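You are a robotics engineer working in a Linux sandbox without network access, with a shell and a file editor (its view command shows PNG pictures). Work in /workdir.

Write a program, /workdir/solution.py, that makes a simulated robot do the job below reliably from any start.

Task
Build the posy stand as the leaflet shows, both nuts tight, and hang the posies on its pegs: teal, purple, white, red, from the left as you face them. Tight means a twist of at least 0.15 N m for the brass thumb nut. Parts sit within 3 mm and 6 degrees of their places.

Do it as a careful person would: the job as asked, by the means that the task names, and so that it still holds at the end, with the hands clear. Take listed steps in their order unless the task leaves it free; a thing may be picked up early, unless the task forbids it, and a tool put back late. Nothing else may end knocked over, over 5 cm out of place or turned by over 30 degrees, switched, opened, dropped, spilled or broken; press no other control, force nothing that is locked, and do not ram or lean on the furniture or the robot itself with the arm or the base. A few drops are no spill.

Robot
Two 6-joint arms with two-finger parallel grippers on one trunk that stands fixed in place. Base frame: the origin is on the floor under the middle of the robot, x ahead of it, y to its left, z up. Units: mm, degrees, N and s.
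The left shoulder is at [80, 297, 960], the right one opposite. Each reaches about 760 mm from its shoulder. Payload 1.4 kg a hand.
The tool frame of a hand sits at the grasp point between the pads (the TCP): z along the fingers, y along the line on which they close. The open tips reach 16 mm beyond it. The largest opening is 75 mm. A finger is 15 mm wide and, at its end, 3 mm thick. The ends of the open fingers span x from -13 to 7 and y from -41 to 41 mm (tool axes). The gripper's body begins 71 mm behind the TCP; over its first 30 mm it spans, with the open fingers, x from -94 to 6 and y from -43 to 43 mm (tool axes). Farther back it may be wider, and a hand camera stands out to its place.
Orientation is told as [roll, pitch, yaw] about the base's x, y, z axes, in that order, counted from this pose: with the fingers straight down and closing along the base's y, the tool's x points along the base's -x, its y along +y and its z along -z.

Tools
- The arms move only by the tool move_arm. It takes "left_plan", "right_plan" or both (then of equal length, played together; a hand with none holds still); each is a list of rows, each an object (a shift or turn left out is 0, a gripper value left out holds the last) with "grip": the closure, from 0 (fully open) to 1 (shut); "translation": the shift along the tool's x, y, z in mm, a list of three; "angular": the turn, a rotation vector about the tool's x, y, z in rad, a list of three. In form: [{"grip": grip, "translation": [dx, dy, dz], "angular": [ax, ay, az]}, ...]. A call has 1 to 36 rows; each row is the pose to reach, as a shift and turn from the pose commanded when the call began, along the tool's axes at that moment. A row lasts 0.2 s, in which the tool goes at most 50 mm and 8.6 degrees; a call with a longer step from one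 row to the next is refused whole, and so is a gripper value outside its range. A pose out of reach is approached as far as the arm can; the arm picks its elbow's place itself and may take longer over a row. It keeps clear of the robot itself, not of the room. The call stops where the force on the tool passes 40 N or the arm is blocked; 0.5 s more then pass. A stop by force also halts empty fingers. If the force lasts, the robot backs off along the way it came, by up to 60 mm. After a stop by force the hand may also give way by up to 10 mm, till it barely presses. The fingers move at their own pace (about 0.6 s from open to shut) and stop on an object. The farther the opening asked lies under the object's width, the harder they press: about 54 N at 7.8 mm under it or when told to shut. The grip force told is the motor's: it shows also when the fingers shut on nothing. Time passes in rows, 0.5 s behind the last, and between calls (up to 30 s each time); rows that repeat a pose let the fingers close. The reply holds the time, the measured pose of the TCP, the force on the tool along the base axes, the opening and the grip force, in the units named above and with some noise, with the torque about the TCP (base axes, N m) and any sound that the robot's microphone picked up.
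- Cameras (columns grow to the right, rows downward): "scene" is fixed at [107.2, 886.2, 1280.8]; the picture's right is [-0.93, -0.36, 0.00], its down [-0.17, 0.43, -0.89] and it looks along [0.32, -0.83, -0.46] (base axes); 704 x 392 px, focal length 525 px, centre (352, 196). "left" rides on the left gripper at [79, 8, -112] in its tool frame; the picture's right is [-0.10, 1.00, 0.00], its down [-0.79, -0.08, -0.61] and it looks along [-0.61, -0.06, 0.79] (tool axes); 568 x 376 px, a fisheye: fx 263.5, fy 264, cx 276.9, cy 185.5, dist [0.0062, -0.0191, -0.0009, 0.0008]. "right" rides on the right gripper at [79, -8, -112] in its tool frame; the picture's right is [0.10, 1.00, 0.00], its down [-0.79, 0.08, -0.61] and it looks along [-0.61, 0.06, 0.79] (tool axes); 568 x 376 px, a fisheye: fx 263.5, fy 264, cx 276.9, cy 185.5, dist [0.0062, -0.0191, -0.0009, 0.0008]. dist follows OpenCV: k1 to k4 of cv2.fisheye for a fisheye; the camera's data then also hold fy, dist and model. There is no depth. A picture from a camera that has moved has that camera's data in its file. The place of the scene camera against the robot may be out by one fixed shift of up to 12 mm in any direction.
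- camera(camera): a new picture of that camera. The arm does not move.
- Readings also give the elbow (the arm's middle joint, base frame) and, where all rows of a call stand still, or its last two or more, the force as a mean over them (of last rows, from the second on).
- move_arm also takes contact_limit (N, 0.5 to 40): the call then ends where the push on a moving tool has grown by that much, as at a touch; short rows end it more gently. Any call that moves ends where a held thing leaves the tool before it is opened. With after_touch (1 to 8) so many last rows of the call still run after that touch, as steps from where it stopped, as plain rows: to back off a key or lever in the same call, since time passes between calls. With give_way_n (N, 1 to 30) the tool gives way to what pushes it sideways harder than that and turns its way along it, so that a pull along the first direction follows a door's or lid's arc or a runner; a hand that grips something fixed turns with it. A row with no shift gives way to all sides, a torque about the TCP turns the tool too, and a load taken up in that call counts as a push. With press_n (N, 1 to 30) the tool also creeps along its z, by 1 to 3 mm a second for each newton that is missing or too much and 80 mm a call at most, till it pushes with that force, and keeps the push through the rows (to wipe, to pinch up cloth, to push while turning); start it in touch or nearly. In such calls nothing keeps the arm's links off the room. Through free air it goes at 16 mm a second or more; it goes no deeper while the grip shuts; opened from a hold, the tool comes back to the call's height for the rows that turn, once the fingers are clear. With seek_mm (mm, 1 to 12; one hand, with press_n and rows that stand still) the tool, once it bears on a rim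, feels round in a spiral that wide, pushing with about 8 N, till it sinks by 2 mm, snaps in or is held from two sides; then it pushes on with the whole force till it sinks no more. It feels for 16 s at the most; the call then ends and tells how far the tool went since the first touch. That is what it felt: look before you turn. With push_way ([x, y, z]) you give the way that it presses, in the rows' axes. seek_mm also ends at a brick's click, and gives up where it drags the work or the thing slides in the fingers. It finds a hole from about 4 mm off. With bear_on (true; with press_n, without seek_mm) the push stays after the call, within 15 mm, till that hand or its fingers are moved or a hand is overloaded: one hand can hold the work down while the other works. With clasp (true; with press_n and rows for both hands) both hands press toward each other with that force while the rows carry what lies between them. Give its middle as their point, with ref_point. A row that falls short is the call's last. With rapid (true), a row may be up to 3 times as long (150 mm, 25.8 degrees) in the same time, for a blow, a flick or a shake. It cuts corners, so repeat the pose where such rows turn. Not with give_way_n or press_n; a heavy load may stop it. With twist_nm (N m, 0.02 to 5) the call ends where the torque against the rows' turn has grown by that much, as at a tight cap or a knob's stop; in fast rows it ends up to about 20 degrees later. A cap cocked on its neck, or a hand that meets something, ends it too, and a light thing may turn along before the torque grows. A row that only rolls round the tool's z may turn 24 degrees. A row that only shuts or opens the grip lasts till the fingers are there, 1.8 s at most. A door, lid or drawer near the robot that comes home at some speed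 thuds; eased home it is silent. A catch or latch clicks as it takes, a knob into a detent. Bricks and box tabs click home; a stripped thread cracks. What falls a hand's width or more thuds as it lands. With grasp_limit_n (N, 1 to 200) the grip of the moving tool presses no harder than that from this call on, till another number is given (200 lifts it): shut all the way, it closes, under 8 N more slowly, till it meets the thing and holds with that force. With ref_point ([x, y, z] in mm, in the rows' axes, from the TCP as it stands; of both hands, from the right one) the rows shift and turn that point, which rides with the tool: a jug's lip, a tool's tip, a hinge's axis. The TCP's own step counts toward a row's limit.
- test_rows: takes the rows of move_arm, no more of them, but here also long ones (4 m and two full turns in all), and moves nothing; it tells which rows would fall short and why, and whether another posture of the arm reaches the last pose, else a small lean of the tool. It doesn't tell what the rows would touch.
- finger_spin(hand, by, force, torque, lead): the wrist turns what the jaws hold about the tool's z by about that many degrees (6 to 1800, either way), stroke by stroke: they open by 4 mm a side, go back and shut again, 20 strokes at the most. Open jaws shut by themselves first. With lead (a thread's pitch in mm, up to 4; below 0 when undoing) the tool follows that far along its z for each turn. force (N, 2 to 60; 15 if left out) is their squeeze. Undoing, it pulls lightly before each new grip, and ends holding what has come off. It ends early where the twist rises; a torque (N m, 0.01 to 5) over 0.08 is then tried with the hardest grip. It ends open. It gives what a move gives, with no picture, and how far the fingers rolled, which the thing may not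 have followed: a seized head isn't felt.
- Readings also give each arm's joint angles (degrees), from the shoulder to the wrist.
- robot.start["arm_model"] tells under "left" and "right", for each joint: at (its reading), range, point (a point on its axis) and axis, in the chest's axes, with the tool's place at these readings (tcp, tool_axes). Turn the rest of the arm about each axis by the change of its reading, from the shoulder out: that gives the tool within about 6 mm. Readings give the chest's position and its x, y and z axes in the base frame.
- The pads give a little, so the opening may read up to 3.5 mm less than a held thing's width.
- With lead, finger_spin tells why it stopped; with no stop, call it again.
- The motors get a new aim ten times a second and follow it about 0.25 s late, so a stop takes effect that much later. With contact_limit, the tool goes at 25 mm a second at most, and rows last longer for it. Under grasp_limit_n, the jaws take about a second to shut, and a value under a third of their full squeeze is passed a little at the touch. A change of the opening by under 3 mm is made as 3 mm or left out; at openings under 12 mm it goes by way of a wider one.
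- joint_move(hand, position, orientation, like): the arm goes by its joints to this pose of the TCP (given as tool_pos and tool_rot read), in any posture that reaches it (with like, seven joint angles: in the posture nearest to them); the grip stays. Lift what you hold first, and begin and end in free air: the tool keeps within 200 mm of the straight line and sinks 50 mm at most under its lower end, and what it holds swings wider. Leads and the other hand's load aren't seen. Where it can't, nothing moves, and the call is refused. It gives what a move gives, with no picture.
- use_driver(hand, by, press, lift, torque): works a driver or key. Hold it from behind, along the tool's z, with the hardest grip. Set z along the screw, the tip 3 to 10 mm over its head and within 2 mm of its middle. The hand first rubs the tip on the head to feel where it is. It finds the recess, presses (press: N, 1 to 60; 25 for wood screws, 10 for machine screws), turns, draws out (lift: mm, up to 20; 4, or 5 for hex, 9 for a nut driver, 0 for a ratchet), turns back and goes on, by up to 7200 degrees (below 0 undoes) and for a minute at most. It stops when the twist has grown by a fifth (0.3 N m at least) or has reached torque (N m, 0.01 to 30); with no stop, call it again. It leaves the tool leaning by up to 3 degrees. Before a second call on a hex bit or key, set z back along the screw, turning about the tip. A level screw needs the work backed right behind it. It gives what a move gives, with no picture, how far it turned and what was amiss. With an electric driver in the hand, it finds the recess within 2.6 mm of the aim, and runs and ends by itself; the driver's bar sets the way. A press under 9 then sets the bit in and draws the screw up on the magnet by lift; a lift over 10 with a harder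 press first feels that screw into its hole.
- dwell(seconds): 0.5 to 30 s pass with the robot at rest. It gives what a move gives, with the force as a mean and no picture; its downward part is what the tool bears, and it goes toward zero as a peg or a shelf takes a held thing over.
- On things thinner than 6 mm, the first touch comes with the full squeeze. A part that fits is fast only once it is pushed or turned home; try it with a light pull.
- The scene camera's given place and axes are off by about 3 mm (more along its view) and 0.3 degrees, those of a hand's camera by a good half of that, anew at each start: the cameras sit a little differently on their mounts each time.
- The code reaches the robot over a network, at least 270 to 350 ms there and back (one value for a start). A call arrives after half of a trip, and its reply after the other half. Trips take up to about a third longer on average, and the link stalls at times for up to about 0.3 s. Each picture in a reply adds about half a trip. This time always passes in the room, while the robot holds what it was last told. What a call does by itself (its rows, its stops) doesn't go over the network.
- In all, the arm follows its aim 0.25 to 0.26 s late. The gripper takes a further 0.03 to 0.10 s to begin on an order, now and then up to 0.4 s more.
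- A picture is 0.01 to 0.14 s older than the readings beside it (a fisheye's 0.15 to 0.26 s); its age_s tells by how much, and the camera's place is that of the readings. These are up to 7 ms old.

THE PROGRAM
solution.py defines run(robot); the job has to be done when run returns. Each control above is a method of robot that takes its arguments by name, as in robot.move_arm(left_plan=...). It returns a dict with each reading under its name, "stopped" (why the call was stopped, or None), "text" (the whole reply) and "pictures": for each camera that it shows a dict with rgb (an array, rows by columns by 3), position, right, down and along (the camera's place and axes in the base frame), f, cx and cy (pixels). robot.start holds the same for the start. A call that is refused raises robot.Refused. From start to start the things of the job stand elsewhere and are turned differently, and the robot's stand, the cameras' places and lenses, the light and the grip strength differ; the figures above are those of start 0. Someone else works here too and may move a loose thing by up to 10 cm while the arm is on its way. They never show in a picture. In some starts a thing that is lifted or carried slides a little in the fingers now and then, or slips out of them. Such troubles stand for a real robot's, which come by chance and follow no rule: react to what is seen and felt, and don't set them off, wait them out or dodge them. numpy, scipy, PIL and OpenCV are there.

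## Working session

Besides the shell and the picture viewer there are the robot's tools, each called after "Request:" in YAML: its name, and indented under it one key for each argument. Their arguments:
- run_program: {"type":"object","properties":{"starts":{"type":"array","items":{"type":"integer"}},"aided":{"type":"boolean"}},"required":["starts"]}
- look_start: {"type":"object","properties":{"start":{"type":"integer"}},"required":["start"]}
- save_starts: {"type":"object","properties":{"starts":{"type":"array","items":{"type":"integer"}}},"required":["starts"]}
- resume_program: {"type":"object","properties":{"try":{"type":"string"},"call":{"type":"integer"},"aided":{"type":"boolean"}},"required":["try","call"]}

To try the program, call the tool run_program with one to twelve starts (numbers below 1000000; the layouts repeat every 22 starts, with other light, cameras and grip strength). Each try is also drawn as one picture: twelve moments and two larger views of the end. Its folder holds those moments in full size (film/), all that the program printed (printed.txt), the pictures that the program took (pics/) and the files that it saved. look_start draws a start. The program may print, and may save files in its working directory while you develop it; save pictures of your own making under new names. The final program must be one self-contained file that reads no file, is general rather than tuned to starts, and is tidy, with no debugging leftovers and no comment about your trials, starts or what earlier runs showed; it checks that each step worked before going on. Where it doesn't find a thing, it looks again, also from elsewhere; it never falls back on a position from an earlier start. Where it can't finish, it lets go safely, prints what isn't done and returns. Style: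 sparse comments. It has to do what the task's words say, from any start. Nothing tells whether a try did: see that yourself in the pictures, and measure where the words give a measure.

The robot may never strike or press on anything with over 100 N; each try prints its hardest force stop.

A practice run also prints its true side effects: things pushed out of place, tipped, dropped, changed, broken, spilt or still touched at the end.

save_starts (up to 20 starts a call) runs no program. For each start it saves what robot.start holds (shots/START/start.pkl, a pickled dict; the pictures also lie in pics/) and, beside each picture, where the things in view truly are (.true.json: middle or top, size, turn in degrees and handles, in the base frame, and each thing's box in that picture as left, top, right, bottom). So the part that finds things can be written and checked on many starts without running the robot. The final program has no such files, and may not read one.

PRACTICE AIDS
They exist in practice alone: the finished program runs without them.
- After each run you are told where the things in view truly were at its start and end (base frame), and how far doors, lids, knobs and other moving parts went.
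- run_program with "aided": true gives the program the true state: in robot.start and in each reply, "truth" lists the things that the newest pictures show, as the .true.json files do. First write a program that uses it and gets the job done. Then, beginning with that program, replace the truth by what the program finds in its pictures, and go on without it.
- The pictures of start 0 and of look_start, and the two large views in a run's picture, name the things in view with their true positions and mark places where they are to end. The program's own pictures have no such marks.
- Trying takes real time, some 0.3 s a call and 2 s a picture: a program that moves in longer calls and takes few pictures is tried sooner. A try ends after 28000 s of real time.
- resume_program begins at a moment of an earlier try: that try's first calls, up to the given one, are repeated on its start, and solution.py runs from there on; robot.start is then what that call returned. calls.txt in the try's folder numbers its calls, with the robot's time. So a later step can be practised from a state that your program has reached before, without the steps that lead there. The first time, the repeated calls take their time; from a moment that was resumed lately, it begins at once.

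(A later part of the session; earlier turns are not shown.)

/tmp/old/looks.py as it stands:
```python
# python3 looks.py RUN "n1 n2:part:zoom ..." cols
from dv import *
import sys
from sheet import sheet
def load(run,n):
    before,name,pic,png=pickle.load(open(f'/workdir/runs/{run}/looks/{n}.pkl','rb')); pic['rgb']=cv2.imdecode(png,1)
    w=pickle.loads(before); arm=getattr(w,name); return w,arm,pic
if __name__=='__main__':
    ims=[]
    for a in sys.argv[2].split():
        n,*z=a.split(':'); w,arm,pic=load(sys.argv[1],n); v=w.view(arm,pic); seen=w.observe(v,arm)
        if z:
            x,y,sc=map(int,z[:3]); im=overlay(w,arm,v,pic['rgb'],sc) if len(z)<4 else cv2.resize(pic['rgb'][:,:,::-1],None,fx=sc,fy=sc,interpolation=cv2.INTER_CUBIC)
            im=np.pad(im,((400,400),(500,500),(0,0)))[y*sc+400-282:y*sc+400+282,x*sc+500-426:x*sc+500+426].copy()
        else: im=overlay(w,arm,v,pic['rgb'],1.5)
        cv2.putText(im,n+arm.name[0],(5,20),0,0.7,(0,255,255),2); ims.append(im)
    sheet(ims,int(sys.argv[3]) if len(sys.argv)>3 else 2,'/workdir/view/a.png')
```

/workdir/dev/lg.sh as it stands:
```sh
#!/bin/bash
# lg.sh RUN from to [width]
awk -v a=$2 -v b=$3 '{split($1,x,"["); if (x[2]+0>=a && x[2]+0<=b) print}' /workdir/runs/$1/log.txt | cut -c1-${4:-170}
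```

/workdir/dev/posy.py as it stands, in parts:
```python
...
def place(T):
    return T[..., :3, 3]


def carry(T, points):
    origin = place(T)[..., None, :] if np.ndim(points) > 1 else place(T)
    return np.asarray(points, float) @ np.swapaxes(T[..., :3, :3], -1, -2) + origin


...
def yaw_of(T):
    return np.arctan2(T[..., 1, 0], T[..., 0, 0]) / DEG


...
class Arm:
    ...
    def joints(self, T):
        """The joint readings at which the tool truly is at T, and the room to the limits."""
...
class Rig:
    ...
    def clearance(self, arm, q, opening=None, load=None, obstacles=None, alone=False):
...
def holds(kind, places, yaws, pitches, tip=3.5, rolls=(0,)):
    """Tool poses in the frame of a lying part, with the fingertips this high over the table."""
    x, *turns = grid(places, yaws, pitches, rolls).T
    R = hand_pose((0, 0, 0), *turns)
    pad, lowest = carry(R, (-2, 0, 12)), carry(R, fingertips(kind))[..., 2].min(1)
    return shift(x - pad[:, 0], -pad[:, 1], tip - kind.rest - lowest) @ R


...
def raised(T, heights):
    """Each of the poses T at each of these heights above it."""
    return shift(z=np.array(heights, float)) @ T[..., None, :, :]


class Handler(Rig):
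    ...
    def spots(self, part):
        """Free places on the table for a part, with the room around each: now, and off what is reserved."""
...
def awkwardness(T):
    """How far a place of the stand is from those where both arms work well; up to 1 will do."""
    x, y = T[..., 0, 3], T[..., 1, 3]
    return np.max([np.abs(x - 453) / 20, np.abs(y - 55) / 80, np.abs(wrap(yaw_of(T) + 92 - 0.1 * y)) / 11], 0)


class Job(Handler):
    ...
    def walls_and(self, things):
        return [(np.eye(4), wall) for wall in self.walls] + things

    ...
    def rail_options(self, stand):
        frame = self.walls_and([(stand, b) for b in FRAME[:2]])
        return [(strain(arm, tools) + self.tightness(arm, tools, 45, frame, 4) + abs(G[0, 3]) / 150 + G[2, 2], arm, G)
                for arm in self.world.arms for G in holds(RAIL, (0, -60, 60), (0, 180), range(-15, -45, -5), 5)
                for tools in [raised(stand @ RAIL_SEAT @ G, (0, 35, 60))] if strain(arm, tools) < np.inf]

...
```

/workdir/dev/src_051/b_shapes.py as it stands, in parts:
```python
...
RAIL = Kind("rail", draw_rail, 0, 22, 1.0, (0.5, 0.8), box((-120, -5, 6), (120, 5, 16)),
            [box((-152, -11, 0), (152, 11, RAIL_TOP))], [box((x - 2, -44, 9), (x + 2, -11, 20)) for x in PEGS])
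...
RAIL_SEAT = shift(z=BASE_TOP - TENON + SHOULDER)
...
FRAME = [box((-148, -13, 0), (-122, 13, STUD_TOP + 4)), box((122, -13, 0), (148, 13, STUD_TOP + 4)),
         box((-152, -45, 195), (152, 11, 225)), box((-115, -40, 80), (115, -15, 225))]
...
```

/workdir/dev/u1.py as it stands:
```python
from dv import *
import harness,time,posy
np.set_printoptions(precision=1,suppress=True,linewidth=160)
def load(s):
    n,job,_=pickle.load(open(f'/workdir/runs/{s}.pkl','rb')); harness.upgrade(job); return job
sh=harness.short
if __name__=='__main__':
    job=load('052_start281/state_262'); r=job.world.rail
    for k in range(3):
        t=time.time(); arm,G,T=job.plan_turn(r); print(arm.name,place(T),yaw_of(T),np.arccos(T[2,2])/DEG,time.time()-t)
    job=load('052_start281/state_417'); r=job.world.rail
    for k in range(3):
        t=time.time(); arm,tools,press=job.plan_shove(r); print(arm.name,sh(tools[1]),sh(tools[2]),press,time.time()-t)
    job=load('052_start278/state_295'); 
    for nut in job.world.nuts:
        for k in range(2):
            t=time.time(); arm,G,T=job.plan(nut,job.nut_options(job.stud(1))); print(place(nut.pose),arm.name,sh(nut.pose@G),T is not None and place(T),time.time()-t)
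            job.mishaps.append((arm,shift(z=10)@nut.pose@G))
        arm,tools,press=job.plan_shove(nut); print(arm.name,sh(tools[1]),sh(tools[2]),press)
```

```bash
cd /workdir/dev; cat /workdir/runs/057_start302/printed.txt | head -30; ./lg.sh 057_start302 125 165 190; echo; cat /workdir/runs/057_start306/printed.txt | head -30; grep -n STEP /workdir/runs/057_start306/log.txt
```

```text
[148 416] SETBACK in drag : stopped in row 24 (right hand): the held thing left the tool; the commanded pose is now the measured one
[163 443] SETBACK in expect : the post isn't in its place
[186 515] SETBACK in inspect : the base isn't where it was
[249 695] SETBACK in inspect : the base isn't where it was
[347 1009] FAILED can't find the post ["the rail isn't on the stand", "the post isn't on the stand", "the teal isn't on the stand", "the purple isn't on the stand", "the white isn't on the stand", "the red isn't on the stand", "the nut isn't on the stand", "the nut isn't on the stand", "a nut isn't tight", "a nut isn't tight"]
[348 1016] END cpu 179
[125 345]   play right 47 [ 269.7 -389.2 1009.4    0.3   -9.9  -19.9] lag [ 0.13 -0.16  0.15 -0.14 -0.47  0.26] F [0.6, 0.2, 0.2] T 0.04 w 0.0
[126 346]   play left 2 [543.3 157.1 859.4   1.5 -69.6   0.6] lag [-0.13 -0.24  0.17 -0.22  0.25 -0.39] F [0.7, 0.2, -0.3] T -0.04 w 45.4
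[128 356]   play left 37 [433.1  30.9 806.    0.6  -0.4 -98.9] lag [-0.12  0.5  -0.65  0.68  0.18 -0.01] F [0.1, 0.2, -0.2] T 0.04 w 45.4
[128 356] > confirm left rail
[129 356] look left base+0.64/0.40 rail+0.91/0.58 post+1.00/1.00 red+1.00/1.00 nut+0.89/0.83 nut+0.99/0.97 0.3s
[130 358]   play left 2 [432.8  30.8 805.4   0.5  -0.2 -98.9] lag [-0.12  0.5  -0.65  0.68  0.18 -0.01] F [0.1, 1.2, 0.6] T 0.04 w 45.4
[131 361]   play left 12 [431.7  31.1 788.    0.3   0.2 -98.9] lag [-0.02  0.06 -0.14 -0.02 -0.09  0.03] F [-0.5, 0.6, -0.4] T -0.01 w 45.4
[132 365]   play left 14 [431.8  30.8 759.4   0.2   0.1 -99. ] lag [-0.05 -0.03 -0.06 -0.05  0.02 -0.06] F [-3.2, 2.9, 1.0] T 0.03 w 45.4
[133 366]   play left 2 [431.9  30.3 759.6   0.3   0.1 -99.1] lag [ 0.02 -0.01 -0.07  0.02 -0.03 -0.1 ] F [-0.2, 0.1, -0.2] T -0.02 w 21.6
[134 369]   play left 10 [430.6  31.5 799.4  -0.2   0.5 -99.2] lag [ 0.07 -1.04 -0.23  0.19  0.06 -0.06] F [-1.3, 1.6, -1.7] T -0.03 w 21.2
[134 369] > put_down left
[135 374]   play left 21 [360.3 221.8 804.3  -0.3   0.2 -95.9] lag [ 0.19 -0.62  0.14 -0.28  0.17  0.17] F [0.5, -0.3, -2.3] T 0.04 w 21.2
[135 374] > check_hold left
[136 374] look left base+0.87/0.48 rail+1.00/1.00 post+1.00/1.00 post+1.00/1.00 0.3s
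[137 377]   play left 6 [361.7 221.4 773.5   0.4   0.  -96. ] lag [ 0.09 -0.11  0.18 -0.45  0.27 -0.16] F [-0.8, -0.1, -0.9] T 0.01 w 21.2
[138 379]   play left 6 [362.2 221.7 764.6   0.4   0.1 -96. ] lag [ 0.03  0.03  0.33 -0.75  0.18 -0.17] F [-0.2, -0.9, -0.5] T 0.01 w 21.2
[139 380]   play left 2 [361.7 222.2 763.    0.7   0.2 -96. ] lag [ 0.09 -0.   -0.19  0.07 -0.   -0.12] F [-0.1, -0.4, 0.6] T -0.01 w 34.2
[140 382]   play left 7 [360.2 222.6 806.7   0.5   0.2 -96.1] lag [ 0.   -0.02 -0.46  0.25  0.08 -0.12] F [-0.2, -0.3, -0.1] T 0.01 w 34.2
[140 382] > free_up rail
[140 382] > gets_hemmed_in teal
[140 382] > gets_hemmed_in purple
[140 382] > gets_hemmed_in white
[140 382] > gets_hemmed_in red
[140 382] > gets_hemmed_in nut
[140 382] > gets_hemmed_in nut
[140 382] > drag right post
[141 392]   play left 34 [ 270.9  390.1 1010.2    0.1   -9.9   19.8] lag [ 0.17 -0.28  0.15 -0.02 -0.09 -0.07] F [0.3, 0.2, 0.2] T -0.06 w 34.2
[142 393]   play right 2 [ 268.7 -390.  1009.1   -0.1   -9.9  -20. ] lag [ 0.1  -0.08  0.02 -0.07 -0.04  0.14] F [0.1, 0.1, 0.2] T -0.02 w 49.7
[143 401]   play right 34 [ 545.6 -112.7  859.1   -0.1  -69.3    1.9] lag [-0.06  0.27  0.22 -0.34  0.28  0.07] F [-0.5, -0.7, 0.2] T 0.0 w 49.7
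[144 401] look right base+0.98/0.93 post+0.89/0.86 post+0.99/0.80 teal+1.00/1.00 0.3s
[145 405]   play right 13 [ 563.6 -112.4  849.2    1.3  -68.7    0.6] lag [-0.01  0.06  0.04 -0.24 -0.05 -0.18] F [-0.3, -1.4, -0.4] T 0.01 w 49.7
[146 409]   play right 15 [ 595.5 -111.5  836.     0.6  -68.5    1.3] lag [-0.06  0.08 -0.01 -0.44  0.07 -0.05] F [-0.1, -0.8, -0.3] T -0.01 w 49.7
[147 411]   play right 2 [ 596.3 -111.4  837.     0.7  -68.7    1.1] lag [-0.08  0.08  0.1  -0.34  0.2  -0.08] F [-0.6, -0.1, -0.6] T 0.02 w 21.2
[148 416] STOPPED stopped in row 24 (right hand): the held thing left the tool; the commanded pose is now the measured one
[148 416]   play right 35 [483.4 -95.6 832.6  -1.2 -68.2   3.5] lag [0. 0. 0. 0. 0. 0.] F [2.1, 1.7, -1.5] T -0.01 w 0.0
[148 416] SETBACK in drag : stopped in row 24 (right hand): the held thing left the tool; the commanded pose is now the measured one
[148 416] > review
[148 416] > expect post post
[148 416] > inspect
[149 417]   play right 2 [483.4 -96.1 832.1  -1.4 -68.1   3.5] lag [ 0.04 -0.02  0.02 -0.13  0.04 -0.04] F [0.6, -0.1, -0.1] T -0.02 w 0.0
[150 420]   play right 11 [ 545.2 -120.9  898.9    6.7  -69.5   14.6] lag [-0.88 -0.89 -0.54 -2.   -2.08 -0.42] F [-0.7, 3.0, -2.6] T 0.0 w 0.0
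[151 420] look right post+0.84/0.72 0.3s
[151 420] > inspect
[152 422]   play right 2 [ 543.8 -118.4  896.9    5.7  -69.2   16. ] lag [-0.9  -0.84 -0.51 -2.09 -1.97 -0.45] F [-0.1, 2.6, -1.7] T -0.02 w 0.0
[153 425]   play right 9 [534.8 -43.2 901.2  -4.2 -60.6  42.9] lag [ 0.05  0.4  -0.18  0.02  0.37 -0.08] F [-1.4, 0.4, -0.3] T -0.03 w 0.0
[154 425] look right post!0.19/0.16 post+0.86/0.71 0.4s
[154 425] > inspect
[155 427]   play right 2 [535.2 -43.3 901.   -4.4 -60.5  43. ] lag [ 0.04  0.39 -0.17  0.01  0.38 -0.09] F [-0.6, -0.6, 0.3] T -0.06 w 0.0
[156 432]   play right 19 [ 574.3 -174.8  917.6  -18.8  -61.8    7.4] lag [ 0.16  0.32  0.09 -0.26 -0.33  0.1 ] F [-0.2, -1.0, 0.0] T 0.02 w 0.0
[157 432] look right post!0.44/0.12 0.3s
[157 432] > inspect
[158 434]   play right 2 [ 574.4 -174.7  917.7  -18.8  -61.8    7.4] lag [ 0.15  0.31  0.14 -0.29 -0.33  0.1 ] F [-0.6, -1.5, -0.9] T -0.01 w 0.0
[159 436]   play right 8 [ 533.9 -144.7  919.    -2.4  -71.6  -20.7] lag [ 0.27 -0.28 -0.04 -0.02 -0.54  0.39] F [1.1, 0.8, -1.0] T 0.0 w 0.0
[160 436] look right post!0.47/0.05 0.3s
[160 436] > inspect
[161 438]   play right 2 [ 533.9 -144.7  919.    -2.4  -71.6  -20.7] lag [ 0.27 -0.28 -0.04 -0.02 -0.54  0.39] F [1.0, 0.2, -0.1] T 0.0 w 0.0
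[162 443]   play right 20 [ 559.4 -111.7  906.5  -25.1  -69.8   55. ] lag [1.3  0.79 0.5  0.41 4.14 0.57] F [-1.3, -4.3, 2.6] T -0.06 w 0.0
[163 443] look right base+0.80/0.50 post+1.00/1.00 0.3s
[163 443] SETBACK in expect : the post isn't in its place
[163 443] > review
[163 443] > expect post
[163 443] > inspect
[164 451]   play right 33 [ 270.2 -390.2 1007.8    0.1   -9.6  -19.8] lag [ 0.12 -0.32 -0.17  0.1  -0.17  0.25] F [-0.1, 0.2, 0.5] T -0.04 w 0.0
[165 453]   play left 2 [ 271.1  390.  1010.7    0.1  -10.    19.9] lag [ 0.19 -0.26  0.22 -0.02 -0.09 -0.05] F [0.3, -0.1, 0.4] T -0.01 w 0.0

[193 578] SETBACK in confirm : the rail isn't where it was
[274 879] SETBACK in fit_rail : can't get a good hold on the rail
[277 888] SETBACK in fit_rail : can't get a good hold on the rail
[285 916] SETBACK in fit_rail : can't get a good hold on the rail
[289 934] SETBACK in fit_rail : can't get a good hold on the rail
[292 940] SETBACK in fit_rail : can't get a good hold on the rail
[292 940] FAILED dev limit ["the rail isn't on the stand", "the teal isn't on the stand", "the purple isn't on the stand", "the white isn't on the stand", "the red isn't on the stand", "the nut isn't on the stand", "the nut isn't on the stand", "a nut isn't tight", "a nut isn't tight"]
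[294 953] END cpu 161
86:[53 172] STEP plant_post post 1
131:[85 254] STEP plant_post post -1
191:[130 373] STEP bring_base
217:[144 427] STEP bring_base
264:[176 532] STEP bring_base
289:[188 563] STEP fit_rail
405:[274 879] STEP fit_rail
415:[277 888] STEP fit_rail
430:[285 916] STEP fit_rail
441:[289 934] STEP fit_rail
451:[292 940] STEP fit_rail
```

```bash
cd /workdir/dev; ./lg.sh 057_start306 130 295 150 | grep -v "  play" | head -150
```

```text
[130 373] look left base+0.92/0.74 post+0.99/0.97 post+0.99/0.97 0.2s
[130 373] STEP bring_base
[130 373] > bring_base
[130 373] > free_up rail
[130 373] > slides
[130 373] > grabs
[130 373] > gets_hemmed_in rail
[130 373] > gets_hemmed_in teal
[130 373] > gets_hemmed_in purple
[130 373] > gets_hemmed_in white
[130 373] > gets_hemmed_in red
[130 373] > gets_hemmed_in nut
[130 373] > gets_hemmed_in nut
[130 373] > drag left post
[135 400] look left base+0.84/0.73 post+0.98/0.79 post+0.98/0.96 teal+0.92/0.91 red+0.94/0.84 0.2s
[144 427] look left base+1.00/1.00 rail+1.00/1.00 post+0.90/0.80 post+0.98/0.95 teal+0.79/0.76 red+0.81/0.72 0.3s
[144 427] STEP bring_base
[144 427] > bring_base
[144 427] > free_up rail
[144 427] > slides
[144 427] > grabs
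[144 427] > free_up rail
[144 427] > pick right rail
[148 454] > confirm right rail
[149 454] look right base+0.84/0.64 rail+0.95/0.91 post+0.89/0.55 nut+0.91/0.85 nut+1.00/1.00 0.4s
[155 470] > put_down right
[156 472] > check_hold right
[157 472] look right base+0.95/0.73 rail+0.82/0.62 post+0.98/0.98 nut+0.84/0.67 0.3s
[161 481] > free_up rail
[161 481] > gets_hemmed_in teal
[161 481] > gets_hemmed_in purple
[161 481] > gets_hemmed_in white
[161 481] > gets_hemmed_in red
[161 481] > gets_hemmed_in nut
[161 481] > gets_hemmed_in nut
[161 481] > drag left post
[167 507] look left base+1.00/1.00 post+0.91/0.75 post+0.98/0.92 teal+0.66/0.58 red+0.85/0.70 0.2s
[176 532] look left base+1.00/1.00 post+0.87/0.70 post+0.99/0.98 teal+0.75/0.74 red+0.76/0.63 0.3s
[176 532] STEP bring_base
[176 532] > bring_base
[176 532] > free_up rail
[176 532] > slides
[176 532] > grabs
[176 532] > gets_hemmed_in rail
[176 532] > gets_hemmed_in teal
[176 532] > gets_hemmed_in purple
[176 532] > gets_hemmed_in white
[176 532] > gets_hemmed_in red
[176 532] > gets_hemmed_in nut
[176 532] > gets_hemmed_in nut
[176 532] > drag left post
[179 541] look left base+0.98/0.79 post+0.97/0.80 post+1.00/1.00 teal+0.65/0.60 red+0.75/0.60 0.2s
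[188 563] look left base+1.00/1.00 post+0.93/0.80 post+0.98/0.94 teal+0.64/0.57 red+0.80/0.68 0.3s
[188 563] STEP fit_rail
[188 563] > fit_rail
[188 563] > free_up rail
[188 563] > pick left rail
[190 575] > confirm left rail
[191 575] look left rail!0.42/0.02 white!0.59/0.64 nut+0.87/0.83 nut+0.86/0.86 0.4s
[193 578] look left base+0.93/0.74 rail!0.35/0.03 post+0.82/0.51 post+0.99/0.99 white!0.51/0.57 nut+0.89/0.87 nut+0.84/0.84 0.3s
[193 578] SETBACK in confirm : the rail isn't where it was
[193 578] > review
[193 578] > expect post post
[193 578] > inspect
[196 590] look left base+0.75/0.34 post+0.82/0.65 nut+0.91/0.86 nut+0.97/0.97 5.9s
[196 590] > inspect
[201 615] look right base+0.80/0.56 post+1.00/1.00 post+0.93/0.54 5.3s
[201 615] > inspect
[206 639] look left base+0.88/0.64 post+1.00/1.00 post+0.85/0.52 teal+1.00/1.00 red+1.00/1.00 4.8s
[206 639] > inspect
[209 650] look left base+0.81/0.50 post+0.99/0.98 teal+0.92/0.90 purple+1.00/1.00 white+0.95/0.93 red+0.93/0.93 nut+0.84/0.74 nut+0.80/0.67 5.7s
[209 650] > inspect
[214 675] look right base+0.97/0.94 post+0.84/0.75 nut+0.69/0.63 1.4s
[214 675] > inspect
[218 694] look left base+0.71/0.49 post+1.00/1.00 teal+0.93/0.92 white+0.95/0.90 red+0.97/0.92 nut+0.97/0.94 nut+0.80/0.76 3.3s
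[218 694] > inspect
[221 703] look left base+0.65/0.44 post+1.00/1.00 post+0.96/0.78 purple+1.00/1.00 white+0.78/0.80 nut+0.84/0.73 nut+0.75/0.63 4.5s
[221 703] > inspect
[224 713] look left base+0.80/0.46 post+0.96/0.89 nut+0.92/0.90 nut+0.93/0.94 4.8s
[224 713] > inspect
[227 723] look left base+0.95/0.86 post+0.97/0.80 teal+0.89/0.84 white+0.95/0.91 red+0.85/0.82 nut+0.84/0.84 nut+0.93/0.90 3.7s
[227 723] > inspect
[230 733] look left base+0.71/0.41 post+0.97/0.91 nut+0.90/0.86 nut+0.87/0.84 4.3s
[230 733] > inspect
[233 744] look left base+1.00/1.00 post+0.71/0.50 teal+0.83/0.82 purple+0.71/0.77 white+1.00/1.00 red+0.92/0.86 3.0s
[233 744] > inspect
[236 753] look left base+0.93/0.86 post+0.85/0.25 purple+0.78/0.82 white+0.85/0.80 nut+0.88/0.84 nut+0.89/0.85 4.6s
[236 753] > inspect
[239 763] look left base+0.77/0.41 post+0.95/0.79 nut+0.83/0.73 nut+0.96/0.93 4.2s
[239 763] > inspect
[242 772] look left base+0.81/0.78 red+0.91/0.91 nut+0.90/0.85 1.8s
[242 772]    rail known [334. 149. 751.] yaw -84 tilt 0 | true ([320.0, 150.0, 751.0], -83.0, 0)
[242 772] > inspect
[245 782] look left base+0.97/0.92 rail+0.89/0.73 post+0.93/0.72 post+0.89/0.88 teal!0.48/0.58 purple+0.74/0.82 white+0.84/0.82 nut+0.85/0.85 nut+0.90
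[245 782] > inspect
[248 789] look left base+0.82/0.65 rail+0.84/0.71 post+0.98/0.98 red+0.66/0.64 nut+0.96/0.93 1.0s
[248 789] > inspect
[251 796] look left post+0.88/0.69 nut+0.82/0.74 4.2s
[251 796] > inspect
[256 818] look right base+0.86/0.41 post+0.91/0.93 post+0.96/0.87 red+0.91/0.89 1.0s
[256 818] > inspect
[260 830] look left  2.3s
[260 830] > inspect
[263 842] look left base+0.83/0.31 post+1.00/1.00 teal+0.70/0.72 red+0.72/0.74 0.8s
[263 842] > inspect
[267 856] look right base+0.93/0.70 teal+0.95/0.93 white+0.97/0.93 red+0.98/0.95 1.8s
[267 856] > inspect
[271 870] look left nut+0.88/0.84 1.7s
[271 870]    rail known [334. 148. 752.] yaw -84 tilt 0 | true ([320.0, 150.0, 751.0], -83.0, 0)
[271 870] > inspect
[274 879] look left base+0.64/0.36 rail+0.93/0.79 post+1.00/1.00 post+0.99/0.95 teal+0.83/0.82 white+0.90/0.83 red+0.90/0.78 nut+0.76/0.64 nut+0.79/0.
[274 879]    rail sure [334. 148. 752.] yaw -84 tilt 0 | true ([320.0, 150.0, 751.0], -83.0, 0)
[274 879] STEP fit_rail
[274 879] > fit_rail
[274 879] > free_up rail
[274 879] SETBACK in fit_rail : can't get a good hold on the rail
[274 879] > review
[274 879] > expect post post
[274 879] > inspect
[277 888] look left base+0.83/0.65 rail+0.99/0.97 post+0.98/0.63 post+1.00/0.98 teal+0.62/0.63 red+0.63/0.68 0.2s
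[277 888] STEP fit_rail
[277 888] > fit_rail
[277 888] > free_up rail
[277 888] SETBACK in fit_rail : can't get a good hold on the rail
[277 888] > review
[277 888] > expect post post
[277 888] > inspect
[280 897] look left base+1.00/1.00 post+0.96/0.56 0.2s
[280 897] > inspect
[285 916] look right base+0.85/0.68 rail+0.95/0.91 post+0.96/0.95 post+0.96/0.60 0.3s
[285 916] STEP fit_rail
[285 916] > fit_rail
[285 916] > free_up rail
[285 916] SETBACK in fit_rail : can't get a good hold on the rail
[285 916] > review
[285 916] > expect post post
[285 916] > inspect
[289 934] look left base+0.72/0.47 rail+0.88/0.60 post+0.96/0.56 post+0.99/0.98 teal+0.68/0.67 purple!0.44/0.49 white+0.63/0.66 red+0.73/0.70 nut+0.95
[289 934] STEP fit_rail
[289 934] > fit_rail
[289 934] > free_up rail
[289 934] SETBACK in fit_rail : can't get a good hold on the rail
[289 934] > review
[289 934] > expect post post
[289 934] > inspect
[292 940] look left base+1.00/1.00 post+0.92/0.84 post+0.98/0.81 teal!0.58/0.62 red+0.70/0.73 0.2s
[292 940] STEP fit_rail
[292 940] > fit_rail
[292 940] > free_up rail
[292 940] SETBACK in fit_rail : can't get a good hold on the rail
```

```bash
cd /workdir/dev; export OMP_NUM_THREADS=1 OPENBLAS_NUM_THREADS=1; cat > u2.py <<'E'
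from u1 import *
for n in (130,144,176,188,274):
    job=load(f'057_start306/state_{n}'); b=job.world.base
    print(n,place(b.pose),yaw_of(b.pose),posy.awkwardness(b.pose),job.slid,'rail',place(job.world.rail.pose),yaw_of(job.world.rail.pose))
    o=job.rail_options(b.pose); print('  ',[(round(float(c),1),a.name,int(G[0,3]),int(G[1,3])) for c,a,G in o if c<99])
print(job.ground, job.walls)
for p in job.world.parts: print(p.name,carry(p.pose,p.kind.middle),round(yaw_of(p.pose)))
r=job.world.rail
poses,room,lasting=job.spots(r); print(len(poses))
print(np.c_[place(poses),yaw_of(poses)][:20])
E
python3 u2.py; cat lk.py | head -30
```

```text
130 [560.3  -7.5 739.9] -95.43285710974787 5.363489274823036 0 rail [403.5  -4.  740.1] -80.09076424434375
   []
144 [479.6  66.3 740. ] -89.42737009804009 1.327717161160851 1 rail [400.3  -3.6 740.1] -79.92147917588879
   []
176 [478.4  70.3 740. ] -88.43860424173872 1.2709077776797955 2 rail [366.9  57.4 740. ] -83.5224069632169
   [(0.4, 'left', -69, 0)]
188 [468.3  68.6 740. ] -89.85128730109747 0.7661662875401305 3 rail [366.9  57.4 740. ] -83.5224069632169
   [(0.5, 'left', -69, 0)]
274 [468.2  69.3 740. ] -90.09056848903316 0.7604438609638606 3 rail [334.  147.9 740.5] -83.76697663446407
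   []
[[ 185.  -344.7]
 [ 627.8  414.1]] [array([[-300., -700.,    0.],
       [ 158.,  700.,  893.]]), array([[-300., -700.,    0.],
       [ 125.,  700., 1300.]]), array([[ 697.8, -335.1,  800. ],
       [1200. , 1200. , 1020. ]])]
base [468.2  69.3 753. ] -90
rail [334.  147.9 751.5] -84
post [468.8 204.5 854. ] 13
post [468.3 -66.1 854.2] -17
teal [ 403.2 -314.2  750.7] 9
purple [ 191.9 -302.4  751.7] -12
white [ 233.7 -223.5  750.1] 4
red [ 417.9 -217.9  750.6] -1
nut [281.7 -25.1 746.9] -5
nut [ 241.3 -121.7  747. ] -4
800
[[ 573.1   13.4  740.    91.2]
 [ 280.3  140.4  740.    61.5]
 [ 299.2  234.3  740.    57.3]
 [ 360.2  369.3  740.    11.8]
 [ 345.6  232.6  740.  -145.2]
 [ 373.    92.1  740.   -81.6]
 [ 355.9  121.1  740.   -76.8]
 [ 301.9  197.2  740.  -119. ]
 [ 393.7  316.7  740.     5.5]
 [ 434.1  342.6  740.  -175.9]
 [ 454.8  290.   740.     0.8]
 [ 313.   201.6  740.   117.1]
 [ 376.5  328.3  740.   158.8]
 [ 324.6  201.3  740.   117.1]
 [ 305.3  159.9  740.   126.3]
 [ 445.9  329.1  740.  -158.7]
 [ 311.4  217.9  740.  -125.5]
 [ 317.7   10.8  740.    99. ]
 [ 396.8  354.1  740.    11.7]
 [ 360.4  339.1  740.     4.7]]
# python3 lk.py "RUN/n[:x:y:zoom[:raw]] ..." cols [scale]
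from looks import *
ims=[]; s0=float(sys.argv[3]) if len(sys.argv)>3 else 1.5
for a in sys.argv[1].split():
    rn,*z=a.split(':'); run,n=rn.split('/'); run=[r.split('/')[-1] for r in glob.glob('/workdir/runs/*'+run)][-1]
    w,arm,pic=load(run,n); v=w.view(arm,pic); seen=w.observe(v,arm)
    W,Hh=int(568*s0),int(376*s0)
    if len(z)>1:
        x,y,sc=map(int,z[:3]); im=overlay(w,arm,v,pic['rgb'],sc) if len(z)<4 else cv2.resize(pic['rgb'][:,:,::-1],None,fx=sc,fy=sc,interpolation=cv2.INTER_CUBIC)
        im=np.pad(im,((500,500),(500,500),(0,0)))[y*sc+500-Hh//2:y*sc+500-Hh//2+Hh,x*sc+500-W//2:x*sc+500-W//2+W].copy()
    elif z: im=cv2.resize(np.uint8(np.clip({'r':pic['rgb'],'b':v.rgb,'w':np.dstack([v.wood*255]*3)}[z[0]],0,255))[:,:,::-1],(W,Hh),interpolation=cv2.INTER_CUBIC)
    else: im=overlay(w,arm,v,pic['rgb'],s0)
    cv2.putText(im,rn+arm.name[0],(5,20),0,0.6,(0,255,255),2); ims.append(im)
sheet(ims,int(sys.argv[2]),'/workdir/view/a.png')
```

```bash
cd /workdir/dev; export OMP_NUM_THREADS=1 OPENBLAS_NUM_THREADS=1; python3 lk.py "057_start306/193 057_start306/209 057_start306/218 057_start306/227 057_start306/242 057_start306/274" 3
```

```text
(no output)
```

View /workdir/view/a.png

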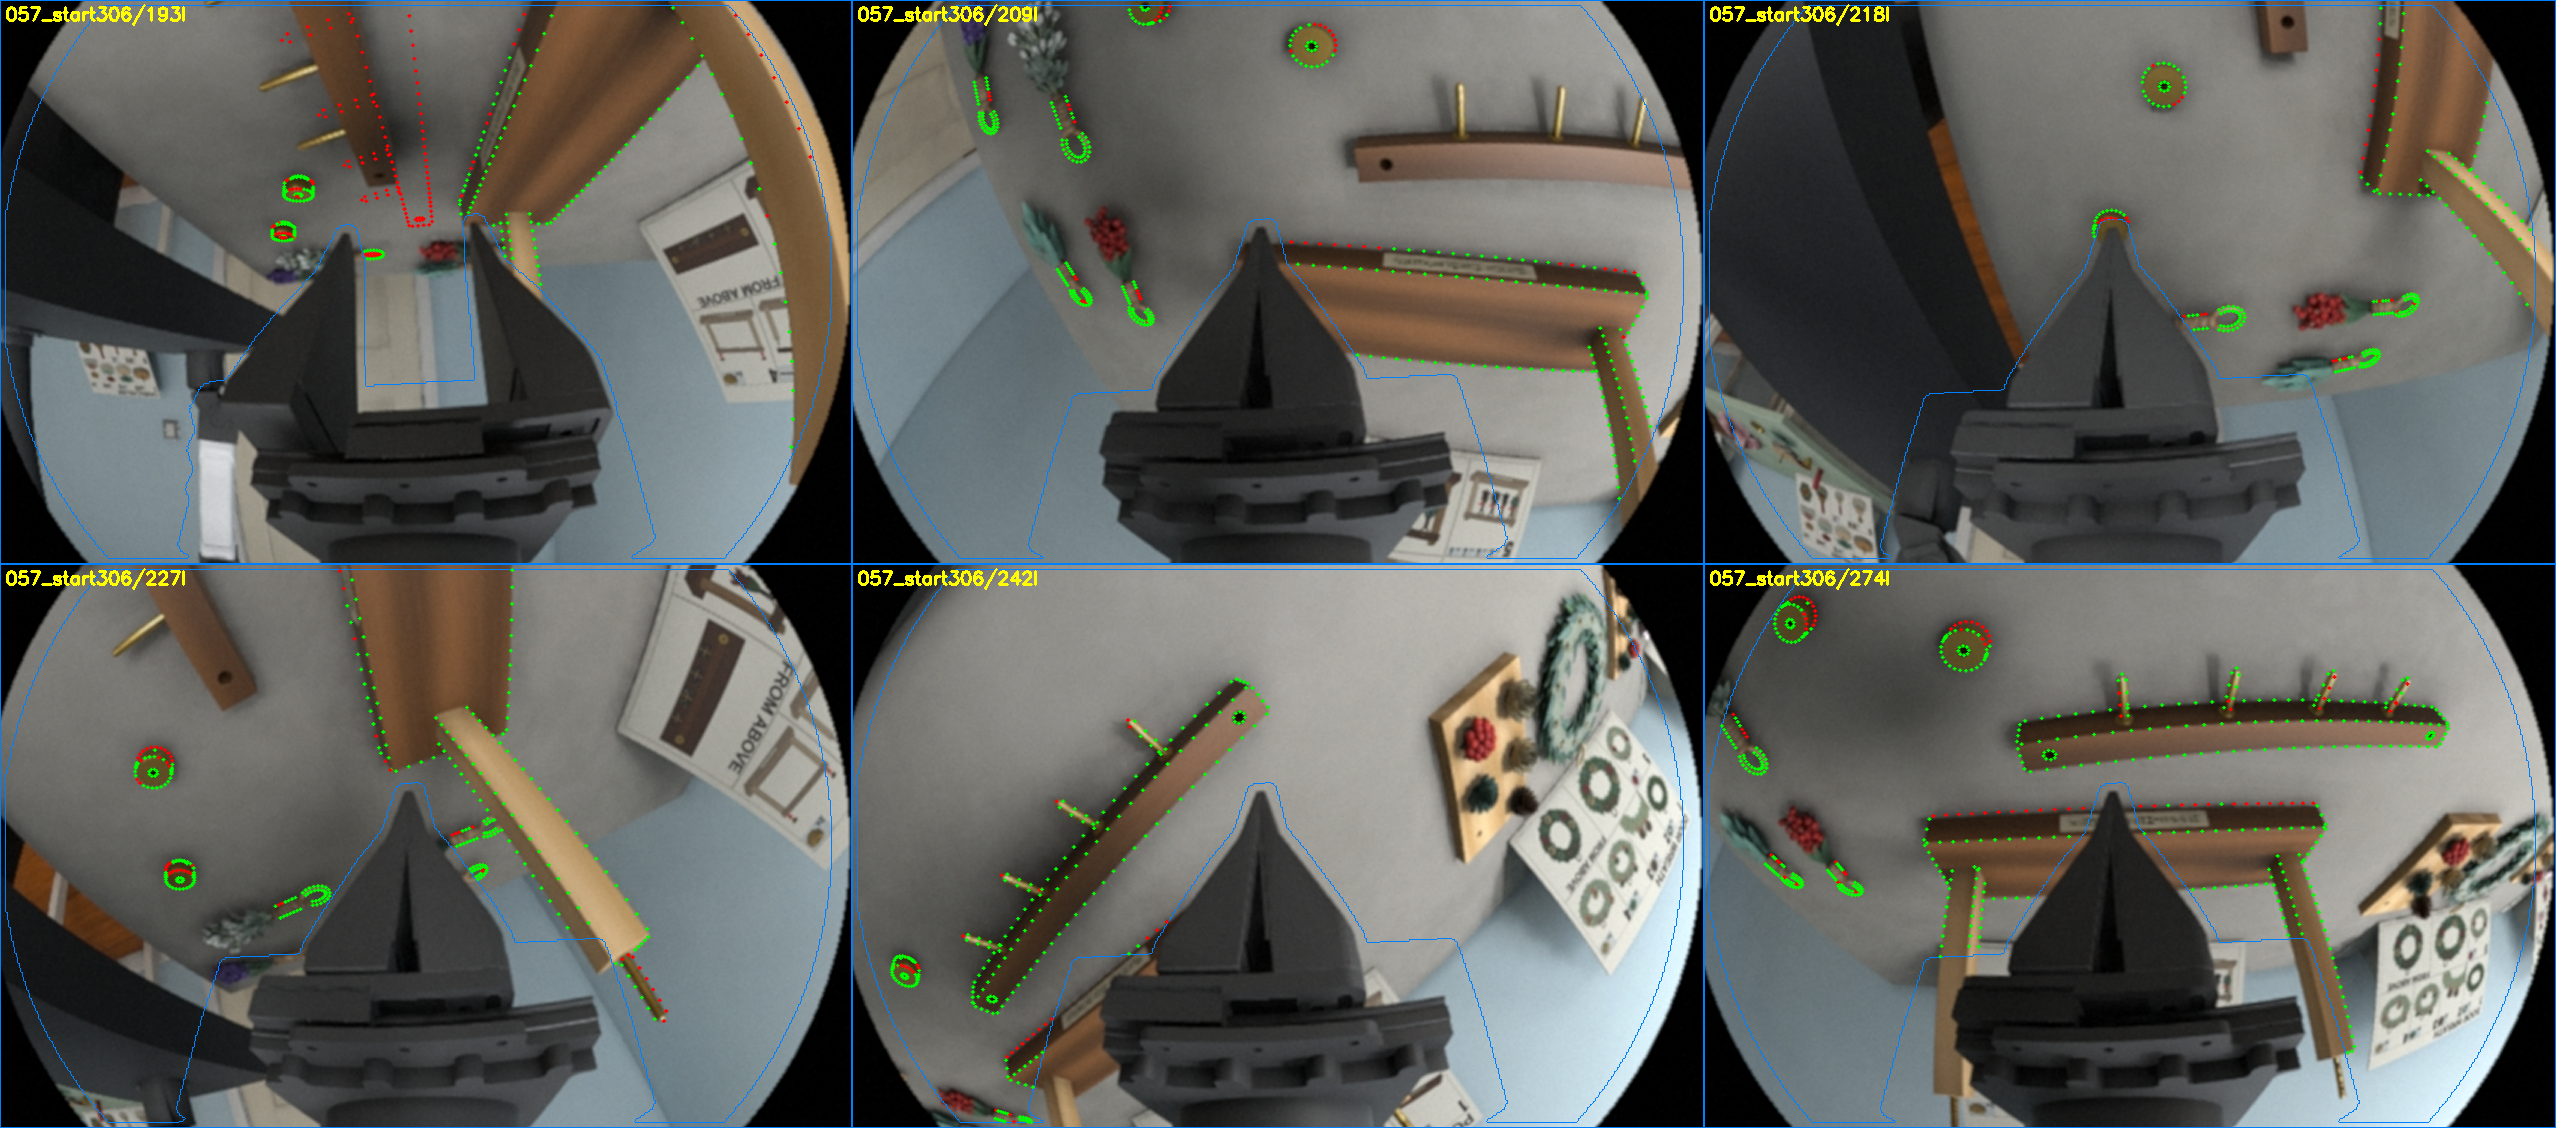

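```bash
cd /workdir/dev; export OMP_NUM_THREADS=1 OPENBLAS_NUM_THREADS=1; cat src/b_shapes.py | sed -n 1,172p; cat > u2.py <<'E'
from u1 import *
job=load(f'057_start306/state_274'); b=job.world.base
stand=b.pose
frame = job.walls_and([(stand, x) for x in FRAME[:2]])
for arm in job.world.arms:
  print(arm.name,'offsets',arm.state.x[arm.offsets]/DEG)
  for x in (0,-30,30,-60,60,-90,90):
    for yaw in (0,180):
        row=[]
        for p in range(-5,-55,-5):
            G=holds(RAIL,[x],[yaw],[p],5)[0]; tools=raised(stand@RAIL_SEAT@G,(0,35,60))
            q,room=arm.joints(tools); c=job.clearance(arm,q,45,None,frame,True)
            row.append(f'{room.min():4.0f}/{c.min():3.0f}' if room.min()>-6 else '    .   ')
        if any('/' in r for r in row): print(x,yaw,*row)
E
python3 u2.py
```

```text
# Shapes

RIM, CREASE, HOLE = range(3)
SPAN, BASE_TOP, RAIL_TOP, NUT_TOP, WAIST = 135.0, 26.0, 22.0, 14.0, 4.0
TENON, SHOULDER, STUD_TIP = 19.5, 194.4, 229.5
PEGS = (-90.0, -30.0, 30.0, 90.0)
PEG_ROOT, PEG_TIP = np.array([0, -11, 11.0]), np.array([0, -44, 17.6])
RING, RING_RADIUS, RING_WIRE = 53.6, 12.3, 1.9
COLOURS = ("teal", "purple", "white", "red")


class Outline:
    """Points on a part's edges as seen from an eye, with their tangent and inward directions."""

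    def __init__(self, eye):
        self.eye, self.rows, self.blocks = eye, [], []

    def add(self, points, steps, inward, sort, seen=True):
        columns = [np.broadcast_to(v, points.shape) for v in (points, steps, inward)]
        self.rows.append(np.column_stack(columns + [np.full(len(points), sort)])
                         [np.broadcast_to(seen, len(points))])

    def line(self, p, q, inward, sort, count):
        pad = min(0.25, 3 / norm(q - p))
        self.add(p + np.outer(np.linspace(pad, 1 - pad, count), q - p), (q - p) / count, inward, sort)

    def block(self, bounds, counts, open_end=None):
        self.blocks.append(bounds)
        for a, i, j in product(range(3), (0, 1), (0, 1)):
            b, c = (a + 1) % 3, (a + 2) % 3
            p = bounds[0].copy()
            p[b], p[c] = bounds[i, b], bounds[j, c]
            q = p.copy()
            q[a] = bounds[1, a]
            faces = np.eye(3)[[b, c]] * [[2 * i - 1], [2 * j - 1]]
            facing = faces @ unit(self.eye - (p + q) / 2)
            if facing.max() > 0 and not 0 < facing.min() < 0.12 and not p[0] == q[0] == open_end:
                self.line(p, q, -faces.sum(0), CREASE if facing.min() > 0 else RIM, counts[a])

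    def circle(self, count):
        a = np.arange(count) * 2 * np.pi / count
        out = np.c_[np.cos(a), np.sin(a), 0 * a]
        return out, np.cross(Z, out) * 2 * np.pi / count

    def bore(self, centre, radius, way=1):
        out, steps = self.circle(8)
        self.add(centre + radius * out, radius * steps, -out, HOLE, way * unit(self.eye - centre)[2] > 0.3)

    def drum_end(self, radius, z, way, count, backdrop=None):
        """The circle at the end of an upright drum that faces this way."""
        out, steps = self.circle(count)
        points, front, facing = radius * out + z * Z, out @ self.eye > radius, way * unit(self.eye - z * Z)[2]
        rim = front != (facing > 0)
        if backdrop is not None:
            rim &= ~crosses(points, 2 * points - self.eye, backdrop)
        self.add(points, radius * steps, -out if facing > 0 else -way * Z, RIM, rim)
        self.add(points, radius * steps, -out, CREASE, front & (0.15 < facing < 0.9))

    def rod(self, p, q, radius, count, tip=True):
        along = unit(q - p)
        side = unit(np.cross(along, self.eye - p))
        for s in (-1, 1):
            self.line(p + s * radius * side, q + s * radius * side, -s * side, RIM, count)
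        if tip:
            facing = along @ unit(self.eye - q)
            far = unit(np.cross(side, along)) * -np.sign(facing * (np.cross(side, along) @ (self.eye - q)))
            self.add((q + 0.7 * radius * far)[None], 2 * radius * side, -along, RIM, abs(facing) < 0.8)

    def result(self):
        rows = np.vstack(self.rows)
        for bounds in self.blocks:
            rows = rows[~crosses(rows[:, :3], self.eye, bounds, -0.3)]
        return rows[:, :3], rows[:, 3:6], rows[:, 6:9], rows[:, 9].astype(int)


def draw_base(o):
    o.block(BASE.solids[0], (30, 10, 3))
    square = 7.3 * np.array([[-1, -1, 0], [1, -1, 0], [1, 1, 0], [-1, 1, 0]])
    for x, i in product((-SPAN, SPAN), range(4)):
        centre, p, q = np.array([x, 0, BASE_TOP]), square[i - 1], square[i]
        if o.eye[2] > BASE_TOP + 0.15 * norm(o.eye - centre):
            o.line(centre + p, centre + q, -p - q, HOLE, 3)


def draw_post(o):
    o.block(POST.solids[0], (22, 5, 5))
    o.block(POST.solids[1], (4, 3, 3), open_end=TENON)
    o.rod(SHOULDER * X, STUD_TIP * X, 3.0, 6)


def draw_rail(o):
    o.block(RAIL.solids[0], (30, 4, 4))
    for x in (-SPAN, SPAN):
        o.bore(np.array([x, 0, RAIL_TOP]), 3.6)
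        o.bore(x * X, 3.6, -1)
    for x in PEGS:
        o.rod(PEG_ROOT + x * X, PEG_TIP + x * X, 2.0, 4)


def draw_nut(o):
    """A disc with a collar below it."""
    o.blocks += [box((-x, -y, WAIST), (x, y, NUT_TOP)) for x, y in ((11, 4.5), (8.4, 8.4), (4.5, 11))]
    o.blocks.append(box((-5, -5, 0), (5, 5, WAIST)))
    o.drum_end(11.9, NUT_TOP, 1, 24)
    o.drum_end(11.9, WAIST, -1, 24)
    o.drum_end(7.0, 0, -1, 16, box((-11, -11, WAIST), (11, 11, NUT_TOP)))
    for radius, low, high, count, steep in ((11.9, WAIST, NUT_TOP, 4, 0.93), (7.0, 0, WAIST, 2, 0.3)):
        if abs(unit(o.eye)[2]) < steep:
            o.rod(low * Z, high * Z, radius, count, tip=False)
    o.bore(NUT_TOP * Z, 2.75)
    o.bore(0 * Z, 2.75, -1)


def draw_posy(o):
    out, steps = o.circle(20)
    points = RING * X + RING_RADIUS * out
    side = unit(np.cross(steps, o.eye - points))
    for s in (-1, 1):
        o.add(points + s * RING_WIRE * side, RING_RADIUS * steps, -s * side, RIM, out[:, 0] > -0.7)
    o.rod(10 * X, 38 * X, 6.0, 7, tip=False)


class Kind:
    """rest is the origin's height when the part lies; extras are the thin bits around its solids.

    The core is a box within its wood, twine or brass, whose hue lies in the given range.
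    """

    def __init__(self, name, draw, rest, width, weight, hues, core, solids, extras=()):
        self.name, self.draw, self.rest, self.width, self.weight = name, draw, rest, width, weight
        self.hues, self.core, self.centre = hues, grid(*np.linspace(*core, 4).T), core.mean(0)
        self.middle, self.solids, self.boxes = solids[0].mean(0), solids, solids + list(extras)
        self.cloud = np.vstack([lattice(b) for b in self.boxes])
        self.length = np.ptp(self.cloud[:, 0])


BASE = Kind("base", draw_base, 0, 90, 4.8, (0.5, 0.8), box((-110, -20, 6), (110, 20, 20)),
            [box((-160, -45, 0), (160, 45, BASE_TOP))])
POST = Kind("post", draw_post, 11, 22, 0.66, (0.2, 0.57), box((30, -5, -5), (184, 5, 5)),
            [box((TENON, -11, -11), (SHOULDER, 11, 11)), box((0, -7, -7), (TENON, 7, 7))],
            [box((SHOULDER, -3, -3), (STUD_TIP, 3, 3))])
RAIL = Kind("rail", draw_rail, 0, 22, 1.0, (0.5, 0.8), box((-120, -5, 6), (120, 5, 16)),
            [box((-152, -11, 0), (152, 11, RAIL_TOP))], [box((x - 2, -44, 9), (x + 2, -11, 20)) for x in PEGS])
NUT = Kind("nut", draw_nut, 0, 23, 0.3, (-1, 0.41), box((-6, -6, 6), (6, 6, 12)),
           [box((-10.5, -10.5, 0), (10.5, 10.5, NUT_TOP))])
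POSY = Kind("posy", draw_posy, 11, 12, 0.15, (0.35, 0.65), box((12, -2, -2), (36, 2, 2)),
            [box((-69, -22, -11), (-15, 22, 11)), box((-15, -12, -9), (6, 12, 9))],
            [box((6, -6, -6), (40, 6, 6)), box((40, -14, -2), (68, 14, 2))])

STUD_TOP = BASE_TOP - TENON + STUD_TIP
RAIL_SEAT = shift(z=BASE_TOP - TENON + SHOULDER)
# What rises over the base: the posts, the rail with its pegs, the hanging posies.
FRAME = [box((-148, -13, 0), (-122, 13, STUD_TOP + 4)), box((122, -13, 0), (148, 13, STUD_TOP + 4)),
         box((-152, -45, 195), (152, 11, 225)), box((-115, -40, 80), (115, -15, 225))]

# A finger's sections: z, its back edge's x, its thickness.
FINGER = np.array([[16, -8, 3], [8, -13, 3.5], [-2, -20, 5], [-12, -27, 7], [-27, -36, 14],
                   [-43, -45, 20], [-55, -53, 24], [-68, -60, 24]])
PALM = grid(np.linspace(-94, 6, 5), np.linspace(-46, 46, 7), (-61, -80, -101))
# Balls round the rest of the arm: frame, centre, radius.
BALLS = np.array([[1, 0, 0, z, 48] for z in (0, 65, 130, 195, 264)]
                 + [[2, x, 0, 60, 44] for x in (50, 100, 150, 200)]
                 + [[3, 0, 0, 0, 50], [3, 30, 0, 20, 44], [3, 70, 0, 0, 42], [3, 70, 0, 35, 44], [3, 66, 0, 68, 48]]
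                 + [[6, -44, 0, z, 36] for z in (-120, -150)]
                 + [[6, x, 0, -118, 9] for x in (10, 30, 50)] + [[6, 82, 0, -118, 24]], float)


def finger(side, opening, sections=FINGER):
    return np.array([[x, side * (opening / 2 + y), z] for z, back, thick in sections
                     for x in (6, (6 + back) / 2, back) for y in (0, thick)])
left offsets [ 0.1  0.6  0.1 -1.2 -1.2  0.1]
0 0     .        .        .        .        .      -5/ 20    2/  8    8/ -4   13/-16   18/-18
-30 0     .        .        .        .        .      -3/ 24    2/ 17    6/ 12   10/ 10   14/ 12
30 0     .        .        .        .        .        .       1/  9    7/ -4   12/-17   18/-26
-60 0     .        .        .        .        .      -3/ 34    0/ 29    3/ 23    6/ 18    9/ 12
60 0     .        .        .        .        .        .        .       3/ 15    9/  7   15/  4
-90 0     .        .        .        .        .      -4/ 11   -2/ 10    0/ 10    2/  9    3/  9
90 0     .        .        .        .        .        .        .      -4/ 27    5/ 27   12/ 27
right offsets [-0.5  0.3  0.2  1.7 -0.1  1.8]
0 180     .        .        .        .        .        .        .        .      -3/-16    6/-18
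-30 180     .        .        .        .        .        .        .        .        .       1/-26
30 180     .        .        .        .        .        .        .        .       4/ 10   12/ 12
60 180     .        .        .        .        .        .        .       2/ 23    9/ 18   16/ 12
90 180     .        .        .        .        .        .       1/ 10    7/ 10   13/  9   19/  9
```

```bash
cd /workdir/dev; sed -n 85,183p src/a_geometry.py
```

```text
    return np.arctan2(T[..., 1, 0], T[..., 0, 0]) / DEG


def wrap(degrees, period=360.0):
    return (degrees + period / 2) % period - period / 2


def hand_pose(p, yaw=0.0, pitch=0.0, roll=0.0):
    return pose(p=p) @ spin(Z, yaw) @ spin(Y, pitch) @ spin(X, roll) @ spin(Y, 180)


def scatter(mm, degrees):
    return np.r_[np.broadcast_to(mm, 3), np.broadcast_to(degrees, 3) * DEG]


def grid(*axes):
    return np.stack(np.meshgrid(*axes, indexing="ij"), -1).reshape(-1, len(axes)).astype(float)


def box(lo, hi):
    return np.array([lo, hi], float)


def corners(bounds):
    return grid(*bounds.T)


def lattice(bounds):
    return grid(*(np.linspace(lo, hi, 2 + int((hi - lo) / 18)) for lo, hi in bounds.T))


def box_distance(points, bounds):
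    d = np.maximum(bounds[0] - points, points - bounds[1])
    return norm(np.maximum(d, 0), axis=-1) + np.minimum(d.max(-1), 0)


def crosses(starts, ends, bounds, grow=0.0):
    step = ends - starts
    step = np.where(np.abs(step) < 1e-9, 1e-9, step)
    a, b = (bounds[0] - grow - starts) / step, (bounds[1] + grow - starts) / step
    enter, leave = np.minimum(a, b).max(-1), np.maximum(a, b).min(-1)
    return (enter < leave) & (leave > 0) & (enter < 1)


class Chain:
    """Kinematics of one arm: base yaw, shoulder, elbow, wrist pitch, wrist yaw, roll."""
    LINKS = np.array([[0, 0, 0], [20, 0, 0], [0, 0, 264], [245, 0, 60], [74, 0, 0], [0, 0, 0]], float)
    AXES = np.array([Z, Y, Y, Y, Z, X])
    TOOL = shift(166.25, 0, -44) @ spin(Y, 90)
    LOW = np.array([-140, -88, -64, -88, -88, -118]) * DEG
    HIGH = np.array([140, 118, 85, 88, 88, 118]) * DEG
    MASSES = ((1, (0, 0, 132), 1.4), (2, (122, 0, 30), 1.0), (3, (37, 0, 0), 0.45),
              (4, (36, 0, 0), 0.4), (6, (-40, 0, -90), 0.7))
    STIFFNESS = np.array([80, 80, 80, 10, 10, 10]) * 1e3

    def __init__(self, root):
        self.root = np.array(root, float)

    def frames(self, q):
        T, out = pose(p=self.root), []
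        for i, (link, axis) in enumerate(zip(self.LINKS, self.AXES)):
            T = T @ pose(p=link) @ spin(axis, q[..., i] / DEG)
            out.append(T)
        return np.array(out + [T @ self.TOOL])

    def tool(self, q):
        return self.frames(q)[6]

    def screws(self, frames):
        axes = np.einsum("nij,nj->ni", frames[:6, :3, :3], self.AXES)
        return np.r_[np.cross(place(frames[:6]), axes).T, axes.T]

    def torques(self, frames, point, force):
        return self.screws(frames).T @ np.r_[force, np.cross(point, force)]

    def weights(self, q):
        """Gravity's torque on each joint in N m."""
        frames = self.frames(q)
        return sum(self.torques(frames, carry(frames[link], p), -9.81e-3 * kg * Z) * (np.arange(6) <= link)
                   for link, p, kg in self.MASSES)

    def solve(self, T, offsets=0.0):
        """Joint angles for a tool pose, and the room to the nearest limit in degrees."""
        w = carry(T, (-44, 0, -166.25)) - self.root
        yaw = np.arctan2(w[..., 1], w[..., 0])
        R = spin(Z, -yaw / DEG) @ T
        dip = np.arctan2(-R[..., 2, 2], R[..., 0, 2])
        bend = np.arcsin(np.clip(R[..., 1, 2], -1, 1))
        s, c = np.sin(dip), np.cos(dip)
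        roll = np.arctan2(s * R[..., 0, 1] + c * R[..., 2, 1], -s * R[..., 0, 0] - c * R[..., 2, 0])
        r, h = np.hypot(w[..., 0], w[..., 1]) - 20 - 74 * c, w[..., 2] + 74 * s
        upper, fore, d = 264.0, np.hypot(245, 60), np.hypot(r, h)
        at_shoulder = np.arccos(np.clip((upper ** 2 + d * d - fore ** 2) / (2 * upper * d), -1, 1))
        at_elbow = np.arccos(np.clip((upper ** 2 + fore ** 2 - d * d) / (2 * upper * fore), -1, 1))
        shoulder = np.arctan2(r, h) - at_shoulder
        elbow = np.pi / 2 - at_elbow + np.arctan2(60, 245)
        q = np.stack([yaw, shoulder, elbow, dip - shoulder - elbow, bend, roll], -1) - offsets
        room = np.minimum(q - self.LOW, self.HIGH - q).min(-1) / DEG
        return q, np.minimum(room, (upper + fore - 4 - d) / 2)
```

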